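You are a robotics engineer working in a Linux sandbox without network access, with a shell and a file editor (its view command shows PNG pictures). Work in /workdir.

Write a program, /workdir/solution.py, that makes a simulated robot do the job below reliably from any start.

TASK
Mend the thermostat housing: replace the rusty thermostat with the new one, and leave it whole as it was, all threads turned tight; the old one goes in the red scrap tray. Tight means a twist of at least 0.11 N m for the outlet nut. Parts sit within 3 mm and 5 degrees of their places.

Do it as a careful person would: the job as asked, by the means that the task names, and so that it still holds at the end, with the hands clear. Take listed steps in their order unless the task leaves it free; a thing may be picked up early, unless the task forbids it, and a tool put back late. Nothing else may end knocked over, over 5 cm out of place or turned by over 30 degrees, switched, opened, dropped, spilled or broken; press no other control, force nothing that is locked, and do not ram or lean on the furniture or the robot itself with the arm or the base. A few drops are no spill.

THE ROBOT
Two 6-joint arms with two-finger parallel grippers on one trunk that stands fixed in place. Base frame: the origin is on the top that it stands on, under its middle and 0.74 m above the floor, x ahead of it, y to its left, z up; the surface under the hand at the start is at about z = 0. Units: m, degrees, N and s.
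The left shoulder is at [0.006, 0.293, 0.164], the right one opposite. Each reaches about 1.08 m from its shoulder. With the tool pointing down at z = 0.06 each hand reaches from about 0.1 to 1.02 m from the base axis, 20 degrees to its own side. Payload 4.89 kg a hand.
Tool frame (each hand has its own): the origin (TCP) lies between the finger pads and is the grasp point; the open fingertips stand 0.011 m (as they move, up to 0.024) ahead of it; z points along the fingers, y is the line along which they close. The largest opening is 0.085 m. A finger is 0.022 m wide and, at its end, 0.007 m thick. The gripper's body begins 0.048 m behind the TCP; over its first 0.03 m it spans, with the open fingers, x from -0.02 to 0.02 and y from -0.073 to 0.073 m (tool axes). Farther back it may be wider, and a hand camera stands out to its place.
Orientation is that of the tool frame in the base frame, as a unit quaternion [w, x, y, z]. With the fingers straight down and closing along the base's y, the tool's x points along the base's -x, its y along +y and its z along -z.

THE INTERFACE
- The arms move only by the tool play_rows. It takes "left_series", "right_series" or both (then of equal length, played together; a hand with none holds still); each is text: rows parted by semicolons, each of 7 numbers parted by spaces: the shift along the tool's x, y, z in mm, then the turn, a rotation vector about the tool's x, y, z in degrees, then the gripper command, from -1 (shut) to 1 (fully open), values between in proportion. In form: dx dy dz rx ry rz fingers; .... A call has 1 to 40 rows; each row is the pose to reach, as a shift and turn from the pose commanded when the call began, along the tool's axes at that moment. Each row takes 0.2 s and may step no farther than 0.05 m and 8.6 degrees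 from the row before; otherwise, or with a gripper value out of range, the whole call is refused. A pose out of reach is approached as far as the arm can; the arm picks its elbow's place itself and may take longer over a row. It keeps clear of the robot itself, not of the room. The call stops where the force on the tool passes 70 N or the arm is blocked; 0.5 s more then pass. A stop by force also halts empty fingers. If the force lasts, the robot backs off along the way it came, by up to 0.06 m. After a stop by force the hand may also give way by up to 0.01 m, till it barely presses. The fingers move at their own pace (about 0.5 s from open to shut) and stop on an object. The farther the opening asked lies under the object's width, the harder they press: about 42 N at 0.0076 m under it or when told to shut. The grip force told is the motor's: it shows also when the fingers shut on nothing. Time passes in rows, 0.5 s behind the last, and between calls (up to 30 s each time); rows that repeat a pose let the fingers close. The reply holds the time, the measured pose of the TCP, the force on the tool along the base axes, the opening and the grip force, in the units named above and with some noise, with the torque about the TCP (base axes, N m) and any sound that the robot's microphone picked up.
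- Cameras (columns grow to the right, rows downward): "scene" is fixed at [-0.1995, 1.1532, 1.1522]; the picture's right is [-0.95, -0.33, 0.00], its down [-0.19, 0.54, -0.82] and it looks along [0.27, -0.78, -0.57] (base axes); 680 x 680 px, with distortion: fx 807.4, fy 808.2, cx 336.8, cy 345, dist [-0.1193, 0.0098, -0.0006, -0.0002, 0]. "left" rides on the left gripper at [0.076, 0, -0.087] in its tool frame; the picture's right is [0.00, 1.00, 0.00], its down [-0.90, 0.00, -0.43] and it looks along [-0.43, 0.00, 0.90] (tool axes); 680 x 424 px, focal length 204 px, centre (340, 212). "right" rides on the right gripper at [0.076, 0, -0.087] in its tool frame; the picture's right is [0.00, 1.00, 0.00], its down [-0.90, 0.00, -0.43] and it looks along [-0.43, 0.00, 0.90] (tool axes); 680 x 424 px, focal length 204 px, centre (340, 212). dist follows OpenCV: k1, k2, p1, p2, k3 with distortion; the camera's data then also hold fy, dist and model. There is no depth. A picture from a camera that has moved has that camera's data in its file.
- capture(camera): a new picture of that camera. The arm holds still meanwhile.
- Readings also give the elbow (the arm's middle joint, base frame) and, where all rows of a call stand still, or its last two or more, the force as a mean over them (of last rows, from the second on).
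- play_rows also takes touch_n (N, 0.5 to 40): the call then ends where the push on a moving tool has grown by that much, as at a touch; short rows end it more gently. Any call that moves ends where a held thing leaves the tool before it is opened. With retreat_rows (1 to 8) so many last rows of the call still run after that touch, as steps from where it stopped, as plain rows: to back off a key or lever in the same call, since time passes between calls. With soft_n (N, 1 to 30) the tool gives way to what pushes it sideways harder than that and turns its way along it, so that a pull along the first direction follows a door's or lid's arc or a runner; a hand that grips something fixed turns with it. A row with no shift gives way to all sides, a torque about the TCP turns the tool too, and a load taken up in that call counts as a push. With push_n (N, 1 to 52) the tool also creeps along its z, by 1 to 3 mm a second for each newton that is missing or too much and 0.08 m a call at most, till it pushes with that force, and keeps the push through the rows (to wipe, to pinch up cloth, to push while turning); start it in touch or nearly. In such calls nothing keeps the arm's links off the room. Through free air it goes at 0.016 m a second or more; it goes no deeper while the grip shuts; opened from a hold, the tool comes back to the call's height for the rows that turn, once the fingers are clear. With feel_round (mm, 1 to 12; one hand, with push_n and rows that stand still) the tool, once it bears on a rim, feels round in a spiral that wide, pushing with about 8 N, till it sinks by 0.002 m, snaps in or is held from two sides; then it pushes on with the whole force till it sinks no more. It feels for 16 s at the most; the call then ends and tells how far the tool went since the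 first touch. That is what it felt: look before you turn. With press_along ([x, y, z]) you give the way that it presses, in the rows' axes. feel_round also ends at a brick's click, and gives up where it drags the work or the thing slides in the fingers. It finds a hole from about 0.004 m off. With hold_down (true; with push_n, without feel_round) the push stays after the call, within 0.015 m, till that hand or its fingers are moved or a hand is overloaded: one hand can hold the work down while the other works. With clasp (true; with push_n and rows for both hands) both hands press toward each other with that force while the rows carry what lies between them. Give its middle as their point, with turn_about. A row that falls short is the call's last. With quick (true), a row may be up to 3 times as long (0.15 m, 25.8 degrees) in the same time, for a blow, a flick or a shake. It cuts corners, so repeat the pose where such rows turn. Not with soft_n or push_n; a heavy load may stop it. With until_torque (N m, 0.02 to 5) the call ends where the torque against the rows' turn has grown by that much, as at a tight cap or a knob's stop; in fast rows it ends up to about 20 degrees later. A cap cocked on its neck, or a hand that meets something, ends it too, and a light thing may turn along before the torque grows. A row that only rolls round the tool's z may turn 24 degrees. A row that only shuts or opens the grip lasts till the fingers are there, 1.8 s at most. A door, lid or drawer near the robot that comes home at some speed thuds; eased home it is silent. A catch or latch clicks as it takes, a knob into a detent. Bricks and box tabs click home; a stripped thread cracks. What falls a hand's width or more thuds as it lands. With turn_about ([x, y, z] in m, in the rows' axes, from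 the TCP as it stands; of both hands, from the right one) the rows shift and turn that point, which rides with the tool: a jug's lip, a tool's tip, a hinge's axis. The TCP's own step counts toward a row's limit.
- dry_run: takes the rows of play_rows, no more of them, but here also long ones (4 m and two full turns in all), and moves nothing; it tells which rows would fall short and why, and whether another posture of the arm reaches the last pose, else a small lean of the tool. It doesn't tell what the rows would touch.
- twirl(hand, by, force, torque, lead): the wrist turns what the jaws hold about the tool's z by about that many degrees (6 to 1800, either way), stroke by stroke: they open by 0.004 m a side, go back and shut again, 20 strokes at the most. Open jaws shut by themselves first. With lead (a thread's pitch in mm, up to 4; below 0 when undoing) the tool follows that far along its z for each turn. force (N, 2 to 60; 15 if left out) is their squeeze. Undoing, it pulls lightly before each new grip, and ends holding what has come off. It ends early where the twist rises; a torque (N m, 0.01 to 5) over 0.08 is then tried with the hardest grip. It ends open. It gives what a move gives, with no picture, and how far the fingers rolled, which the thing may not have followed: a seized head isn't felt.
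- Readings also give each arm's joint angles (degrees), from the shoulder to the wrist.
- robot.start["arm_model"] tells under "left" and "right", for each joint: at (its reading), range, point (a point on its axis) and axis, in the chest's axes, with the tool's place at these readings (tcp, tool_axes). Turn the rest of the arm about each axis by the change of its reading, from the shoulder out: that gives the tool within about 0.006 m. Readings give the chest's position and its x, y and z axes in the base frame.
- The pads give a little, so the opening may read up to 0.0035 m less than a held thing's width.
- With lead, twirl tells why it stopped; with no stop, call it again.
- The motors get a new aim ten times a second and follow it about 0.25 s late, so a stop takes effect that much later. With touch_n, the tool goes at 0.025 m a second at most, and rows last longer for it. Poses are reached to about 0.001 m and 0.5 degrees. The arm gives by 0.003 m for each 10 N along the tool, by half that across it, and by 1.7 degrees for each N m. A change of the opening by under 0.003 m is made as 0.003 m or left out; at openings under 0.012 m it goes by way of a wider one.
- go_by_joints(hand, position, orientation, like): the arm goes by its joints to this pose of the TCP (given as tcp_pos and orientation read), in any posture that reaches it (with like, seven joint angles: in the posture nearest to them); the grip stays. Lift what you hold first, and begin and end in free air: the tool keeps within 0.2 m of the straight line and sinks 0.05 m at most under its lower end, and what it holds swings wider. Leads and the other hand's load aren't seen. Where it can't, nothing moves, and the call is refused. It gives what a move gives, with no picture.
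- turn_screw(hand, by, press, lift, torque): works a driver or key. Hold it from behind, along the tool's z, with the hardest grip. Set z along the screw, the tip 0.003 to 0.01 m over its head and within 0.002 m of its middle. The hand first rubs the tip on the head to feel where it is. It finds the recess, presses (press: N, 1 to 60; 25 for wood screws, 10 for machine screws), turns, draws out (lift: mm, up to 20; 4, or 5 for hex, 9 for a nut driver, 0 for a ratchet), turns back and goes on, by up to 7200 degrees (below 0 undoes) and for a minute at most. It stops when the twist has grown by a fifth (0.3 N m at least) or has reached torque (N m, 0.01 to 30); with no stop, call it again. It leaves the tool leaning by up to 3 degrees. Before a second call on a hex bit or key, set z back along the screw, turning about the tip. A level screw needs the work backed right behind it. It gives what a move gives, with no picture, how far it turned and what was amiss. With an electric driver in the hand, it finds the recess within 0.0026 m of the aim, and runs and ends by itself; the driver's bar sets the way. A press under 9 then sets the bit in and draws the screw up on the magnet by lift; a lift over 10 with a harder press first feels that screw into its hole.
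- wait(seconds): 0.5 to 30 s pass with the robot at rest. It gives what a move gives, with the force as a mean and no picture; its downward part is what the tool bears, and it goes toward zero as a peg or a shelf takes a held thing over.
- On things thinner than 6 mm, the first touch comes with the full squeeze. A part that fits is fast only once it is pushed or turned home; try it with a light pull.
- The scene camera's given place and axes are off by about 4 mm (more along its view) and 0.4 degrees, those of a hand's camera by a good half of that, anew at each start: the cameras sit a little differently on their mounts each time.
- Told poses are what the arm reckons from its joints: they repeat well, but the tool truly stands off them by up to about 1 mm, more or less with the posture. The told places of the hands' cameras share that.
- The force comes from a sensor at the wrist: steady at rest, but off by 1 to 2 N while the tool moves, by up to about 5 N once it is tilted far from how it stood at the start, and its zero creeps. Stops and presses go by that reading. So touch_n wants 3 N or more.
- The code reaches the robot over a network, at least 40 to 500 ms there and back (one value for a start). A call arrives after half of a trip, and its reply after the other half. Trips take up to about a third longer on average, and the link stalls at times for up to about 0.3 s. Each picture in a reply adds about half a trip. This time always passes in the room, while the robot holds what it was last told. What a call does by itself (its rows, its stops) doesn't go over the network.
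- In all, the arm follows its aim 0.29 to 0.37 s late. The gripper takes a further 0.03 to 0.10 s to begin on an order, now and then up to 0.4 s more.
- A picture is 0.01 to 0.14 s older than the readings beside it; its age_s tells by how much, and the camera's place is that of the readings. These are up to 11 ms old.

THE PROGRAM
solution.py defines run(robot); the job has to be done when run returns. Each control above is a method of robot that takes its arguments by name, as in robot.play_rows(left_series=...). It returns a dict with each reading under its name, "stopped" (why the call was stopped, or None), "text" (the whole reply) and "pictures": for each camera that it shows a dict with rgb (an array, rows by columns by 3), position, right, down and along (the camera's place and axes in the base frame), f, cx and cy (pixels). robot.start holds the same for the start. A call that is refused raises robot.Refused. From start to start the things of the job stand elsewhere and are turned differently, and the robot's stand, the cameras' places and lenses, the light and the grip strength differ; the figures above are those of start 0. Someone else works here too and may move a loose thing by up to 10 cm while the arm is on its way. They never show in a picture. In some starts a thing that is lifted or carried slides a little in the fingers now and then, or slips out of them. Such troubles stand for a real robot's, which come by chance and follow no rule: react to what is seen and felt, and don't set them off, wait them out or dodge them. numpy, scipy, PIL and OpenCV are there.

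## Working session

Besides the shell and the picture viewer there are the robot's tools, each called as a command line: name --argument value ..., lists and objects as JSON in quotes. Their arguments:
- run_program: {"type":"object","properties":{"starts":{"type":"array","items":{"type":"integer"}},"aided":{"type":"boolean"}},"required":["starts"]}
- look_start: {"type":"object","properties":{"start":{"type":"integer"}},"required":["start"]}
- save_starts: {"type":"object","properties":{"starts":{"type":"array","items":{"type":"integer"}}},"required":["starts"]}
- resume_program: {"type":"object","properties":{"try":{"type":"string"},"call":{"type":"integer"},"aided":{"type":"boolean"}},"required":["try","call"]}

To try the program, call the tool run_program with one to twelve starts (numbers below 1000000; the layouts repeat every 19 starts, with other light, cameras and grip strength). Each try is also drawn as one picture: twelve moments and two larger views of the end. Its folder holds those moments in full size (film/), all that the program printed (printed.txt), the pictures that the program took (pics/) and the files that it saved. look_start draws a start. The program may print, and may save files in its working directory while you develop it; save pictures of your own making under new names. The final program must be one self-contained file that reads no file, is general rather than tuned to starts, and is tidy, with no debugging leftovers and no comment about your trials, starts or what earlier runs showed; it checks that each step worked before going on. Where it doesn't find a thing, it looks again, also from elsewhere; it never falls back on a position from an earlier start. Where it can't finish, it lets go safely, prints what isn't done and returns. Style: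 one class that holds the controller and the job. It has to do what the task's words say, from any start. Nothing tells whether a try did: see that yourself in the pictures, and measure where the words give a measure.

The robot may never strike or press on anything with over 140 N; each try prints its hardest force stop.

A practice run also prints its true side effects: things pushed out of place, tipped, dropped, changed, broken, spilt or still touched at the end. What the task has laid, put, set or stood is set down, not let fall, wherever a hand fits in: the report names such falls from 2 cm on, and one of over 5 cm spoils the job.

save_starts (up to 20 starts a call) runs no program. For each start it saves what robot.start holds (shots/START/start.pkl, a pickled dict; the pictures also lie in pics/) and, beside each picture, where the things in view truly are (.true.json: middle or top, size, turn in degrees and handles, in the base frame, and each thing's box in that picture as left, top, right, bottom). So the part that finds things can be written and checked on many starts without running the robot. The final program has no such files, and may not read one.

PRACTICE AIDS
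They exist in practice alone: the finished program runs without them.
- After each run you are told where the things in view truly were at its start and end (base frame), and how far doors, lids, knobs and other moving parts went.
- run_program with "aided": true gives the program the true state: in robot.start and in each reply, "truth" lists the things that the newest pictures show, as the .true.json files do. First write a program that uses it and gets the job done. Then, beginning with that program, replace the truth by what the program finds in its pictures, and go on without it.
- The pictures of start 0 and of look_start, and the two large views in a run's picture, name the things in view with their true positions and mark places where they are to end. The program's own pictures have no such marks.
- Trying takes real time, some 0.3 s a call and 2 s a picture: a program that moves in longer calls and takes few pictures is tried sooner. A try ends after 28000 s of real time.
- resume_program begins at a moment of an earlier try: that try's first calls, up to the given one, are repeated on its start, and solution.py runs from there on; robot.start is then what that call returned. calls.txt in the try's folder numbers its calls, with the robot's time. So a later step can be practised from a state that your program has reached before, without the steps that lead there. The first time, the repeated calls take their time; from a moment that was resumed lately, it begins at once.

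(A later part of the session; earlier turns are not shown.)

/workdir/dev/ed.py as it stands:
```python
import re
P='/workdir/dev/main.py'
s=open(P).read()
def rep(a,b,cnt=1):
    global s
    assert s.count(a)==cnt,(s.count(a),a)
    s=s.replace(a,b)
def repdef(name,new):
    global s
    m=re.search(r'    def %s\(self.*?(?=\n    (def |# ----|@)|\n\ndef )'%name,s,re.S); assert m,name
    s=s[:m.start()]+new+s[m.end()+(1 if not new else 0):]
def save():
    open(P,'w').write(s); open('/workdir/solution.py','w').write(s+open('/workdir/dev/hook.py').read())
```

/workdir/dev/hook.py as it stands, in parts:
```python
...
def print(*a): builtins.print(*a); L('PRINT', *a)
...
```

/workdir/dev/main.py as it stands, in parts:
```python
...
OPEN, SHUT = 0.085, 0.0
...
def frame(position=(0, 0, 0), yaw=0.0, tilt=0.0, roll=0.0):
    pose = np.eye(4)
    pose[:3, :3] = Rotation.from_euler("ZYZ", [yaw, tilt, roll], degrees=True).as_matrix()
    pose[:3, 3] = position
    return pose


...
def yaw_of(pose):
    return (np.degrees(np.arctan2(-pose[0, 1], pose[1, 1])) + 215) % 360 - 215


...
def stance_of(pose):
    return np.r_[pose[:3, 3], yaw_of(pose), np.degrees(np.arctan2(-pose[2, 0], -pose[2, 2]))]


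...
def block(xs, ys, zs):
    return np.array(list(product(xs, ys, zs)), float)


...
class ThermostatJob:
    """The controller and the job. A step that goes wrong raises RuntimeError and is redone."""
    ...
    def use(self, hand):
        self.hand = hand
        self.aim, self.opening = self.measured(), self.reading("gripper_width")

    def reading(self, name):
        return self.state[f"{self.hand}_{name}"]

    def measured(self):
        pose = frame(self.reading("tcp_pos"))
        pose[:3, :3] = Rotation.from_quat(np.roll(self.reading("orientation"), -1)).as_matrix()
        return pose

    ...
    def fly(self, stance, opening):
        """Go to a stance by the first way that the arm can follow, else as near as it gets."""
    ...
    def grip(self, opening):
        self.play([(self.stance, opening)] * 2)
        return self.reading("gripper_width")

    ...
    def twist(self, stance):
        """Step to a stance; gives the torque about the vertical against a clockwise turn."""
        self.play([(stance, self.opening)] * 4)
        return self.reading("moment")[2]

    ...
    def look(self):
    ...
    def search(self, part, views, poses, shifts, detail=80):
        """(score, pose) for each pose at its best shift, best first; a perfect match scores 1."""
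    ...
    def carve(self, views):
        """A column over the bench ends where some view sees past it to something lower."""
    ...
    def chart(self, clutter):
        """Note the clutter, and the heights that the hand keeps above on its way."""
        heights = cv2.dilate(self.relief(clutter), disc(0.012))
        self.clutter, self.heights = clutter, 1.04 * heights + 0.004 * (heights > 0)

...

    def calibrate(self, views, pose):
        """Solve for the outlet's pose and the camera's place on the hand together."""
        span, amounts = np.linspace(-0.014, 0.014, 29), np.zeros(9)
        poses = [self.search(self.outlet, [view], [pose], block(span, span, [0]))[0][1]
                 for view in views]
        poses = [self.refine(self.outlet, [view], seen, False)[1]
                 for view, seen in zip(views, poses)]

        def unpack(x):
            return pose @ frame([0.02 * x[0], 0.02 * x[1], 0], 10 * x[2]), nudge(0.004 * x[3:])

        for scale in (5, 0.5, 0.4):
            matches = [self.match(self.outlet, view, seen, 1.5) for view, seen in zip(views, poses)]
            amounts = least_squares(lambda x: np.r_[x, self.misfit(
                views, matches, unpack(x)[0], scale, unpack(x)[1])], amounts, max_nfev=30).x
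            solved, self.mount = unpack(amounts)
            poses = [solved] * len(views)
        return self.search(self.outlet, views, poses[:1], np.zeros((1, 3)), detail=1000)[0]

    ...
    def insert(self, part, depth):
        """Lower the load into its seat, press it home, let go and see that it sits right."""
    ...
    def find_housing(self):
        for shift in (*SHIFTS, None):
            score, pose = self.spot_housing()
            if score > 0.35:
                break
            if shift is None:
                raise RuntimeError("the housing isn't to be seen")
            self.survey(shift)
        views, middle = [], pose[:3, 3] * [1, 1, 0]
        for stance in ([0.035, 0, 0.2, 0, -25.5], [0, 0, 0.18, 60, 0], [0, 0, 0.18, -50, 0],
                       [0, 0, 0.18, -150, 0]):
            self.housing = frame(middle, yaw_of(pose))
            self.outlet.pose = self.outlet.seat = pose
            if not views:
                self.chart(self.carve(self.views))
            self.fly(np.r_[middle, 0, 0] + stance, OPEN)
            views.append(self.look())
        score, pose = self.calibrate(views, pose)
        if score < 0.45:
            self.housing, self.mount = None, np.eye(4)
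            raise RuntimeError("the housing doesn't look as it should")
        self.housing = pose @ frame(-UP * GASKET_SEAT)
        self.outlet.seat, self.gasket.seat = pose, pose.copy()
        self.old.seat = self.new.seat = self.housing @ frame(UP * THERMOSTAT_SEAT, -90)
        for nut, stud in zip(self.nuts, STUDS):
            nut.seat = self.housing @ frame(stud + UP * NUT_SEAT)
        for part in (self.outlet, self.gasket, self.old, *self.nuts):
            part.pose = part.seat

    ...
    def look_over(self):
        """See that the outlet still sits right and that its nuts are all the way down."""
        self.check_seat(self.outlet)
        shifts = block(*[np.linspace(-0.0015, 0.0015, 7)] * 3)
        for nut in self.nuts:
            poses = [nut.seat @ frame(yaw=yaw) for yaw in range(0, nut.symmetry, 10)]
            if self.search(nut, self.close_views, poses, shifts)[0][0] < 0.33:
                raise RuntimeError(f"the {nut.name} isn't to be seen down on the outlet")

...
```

```bash
cd /workdir/dev && cp main.py main_v7.py && cat > e.py <<'E'
import sys; sys.path.insert(0,'/workdir/dev')
from ed import *
rep("""        views, middle = [], pose[:3, 3] * [1, 1, 0]
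        for stance in ([0.035, 0, 0.2, 0, -25.5], [0, 0, 0.18, 60, 0], [0, 0, 0.18, -50, 0],
                       [0, 0, 0.18, -150, 0]):
            self.housing = frame(middle, yaw_of(pose))
            self.outlet.pose = self.outlet.seat = pose
            if not views:
                self.chart(self.carve(self.views))
            self.fly(np.r_[middle, 0, 0] + stance, OPEN)
            views.append(self.look())
        score, pose = self.calibrate(views, pose)
""","""        self.housing = frame(pose[:3, 3] * [1, 1, 0], yaw_of(pose))
        self.outlet.pose = self.outlet.seat = pose
        self.chart(self.carve(self.views))
        score, pose = self.calibrate(self.view_housing(), pose)
""")
rep("""    def calibrate(self, views, pose):
""",'''    def view_housing(self):
        """Close views of the housing: one from straight above, then three from its sides."""
        views = []
        for stance in ([0.035, 0, 0.2, 0, -25.5], [0, 0, 0.18, 60, 0], [0, 0, 0.18, -50, 0],
                       [0, 0, 0.18, -150, 0]):
            self.fly(np.r_[self.housing[:3, 3], 0, 0] + stance, OPEN)
            views.append(self.look())
        return views

    def calibrate(self, views, pose):
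''')
rep("""        shifts = block(*[np.linspace(-0.0015, 0.0015, 7)] * 3)
""","""        views, shifts = self.view_housing()[1:], block(*[np.linspace(-0.0015, 0.0015, 7)] * 3)
""")
rep("self.search(nut, self.close_views, poses, shifts)[0][0] < 0.33","self.search(nut, views, poses, shifts)[0][0] < 0.33")
save()
E
python3 e.py; awk 'length>100' main.py; cp main.py ../solution.py; python3 -m pyflakes main.py 2>/dev/null; python3 -c "import main"; grep -n "#" main.py | cut -c1-130
```

```text
25:# The housing, in its own frame: the origin lies on the bench under the thermostat's seat.
31:# Colours against the grey bench, as (least hue, greatest hue, least saturation).
34:# The plan of the bench in front of the robot.
39:# The stances from which the bench is surveyed, and their shifts for a second and third look.
189:# The camera and the gripper's body in the tool frame, and the lower side of a link of the arm.
267:    # ---- Moving ----
429:    # ---- Seeing ----
583:            handicap = 0.15 if tilt % 180 else 0  # a lying part's flanks mirror the bench
622:        if part.colour is None:  # bare metal counts only where there was none at first
779:    # ---- Handling ----
867:        if grasp.square:  # the jaws centre the part, and square up all but the round outlet
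959:    # ---- Nuts ----
1068:    # ---- The steps of the job ----
```

run_program --starts '[61,62]' --aided false

```text
start 61: the program ran to its end; ended at 1660 s after 846 calls; force stops 0; side effects: none; picture: runs/035_start61/film.png
truly, at the start (base frame, m): new thermostat middle [0.272, 0.281, 0.026], turned 27.0 degrees; outlet gasket middle [0.235, 0.07, 0.077], turned -90.0 degrees; water outlet middle [0.246, 0.07, 0.109], turned -90.0 degrees; outlet nut middle [0.286, 0.07, 0.086], turned -90.0 degrees; outlet nut middle [0.206, 0.123, 0.086], turned -90.0 degrees; outlet nut middle [0.206, 0.017, 0.086], turned -90.0 degrees; red scrap tray top [0.198, -0.184, 0.004], turned -101.0 degrees; leaflet middle [0.459, 0.148, 0.133], turned -82.0 degrees; thermostat stand middle [0.18, 0.32, 0.017], turned -90.0 degrees
truly, at the end (base frame, m): outlet gasket middle [0.236, 0.069, 0.076], turned -90.0 degrees; water outlet middle [0.247, 0.069, 0.109], turned -90.0 degrees; outlet nut middle [0.286, 0.07, 0.086], turned -18.0 degrees; outlet nut middle [0.206, 0.123, 0.086], turned -92.0 degrees; outlet nut middle [0.206, 0.017, 0.086], turned -68.0 degrees; rusty thermostat middle [0.197, -0.184, 0.03], turned -90.0 degrees; red scrap tray top [0.198, -0.184, 0.004], turned -101.0 degrees; leaflet middle [0.459, 0.148, 0.133], turned -82.0 degrees; thermostat stand middle [0.18, 0.32, 0.017], turned -90.0 degrees; red scrap tray middle [0.198, -0.184, 0.014], turned -101.0 degrees
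The left nut is tight at 0.27 N m.
The far nut is tight at 0.26 N m.
The right nut is tight at 0.28 N m.
The job is done.

start 62: the program ran to its end; ended at 1529 s after 764 calls; force stops 0; side effects: none; picture: runs/035_start62/film.png
truly, at the start (base frame, m): new thermostat middle [0.199, 0.055, 0.026], turned -74.0 degrees; outlet gasket middle [0.335, 0.07, 0.077], turned -90.0 degrees; water outlet middle [0.346, 0.07, 0.109], turned -90.0 degrees; outlet nut middle [0.386, 0.07, 0.086], turned -90.0 degrees; outlet nut middle [0.306, 0.123, 0.086], turned -90.0 degrees; outlet nut middle [0.306, 0.017, 0.086], turned -90.0 degrees; red scrap tray top [0.381, -0.221, 0.004], turned -76.0 degrees; leaflet middle [0.558, 0.128, 0.133], turned -103.0 degrees; red scrap tray middle [0.381, -0.221, 0.014], turned -76.0 degrees; thermostat stand middle [0.28, 0.32, 0.017], turned -90.0 degrees
truly, at the end (base frame, m): outlet gasket middle [0.335, 0.07, 0.077], turned -90.0 degrees; water outlet middle [0.346, 0.07, 0.109], turned -90.0 degrees; outlet nut middle [0.386, 0.07, 0.086], turned -13.0 degrees; outlet nut middle [0.306, 0.123, 0.086], turned -137.0 degrees; outlet nut middle [0.306, 0.017, 0.086], turned -7.0 degrees; rusty thermostat middle [0.381, -0.22, 0.03], turned -90.0 degrees; red scrap tray top [0.381, -0.221, 0.004], turned -76.0 degrees; leaflet middle [0.558, 0.128, 0.133], turned -103.0 degrees; thermostat stand middle [0.28, 0.32, 0.017], turned -90.0 degrees; red scrap tray middle [0.381, -0.221, 0.014], turned -76.0 degrees
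The left nut is tight at 0.25 N m.
The far nut is tight at 0.21 N m.
The right nut is tight at 0.24 N m.
The job is done.
```

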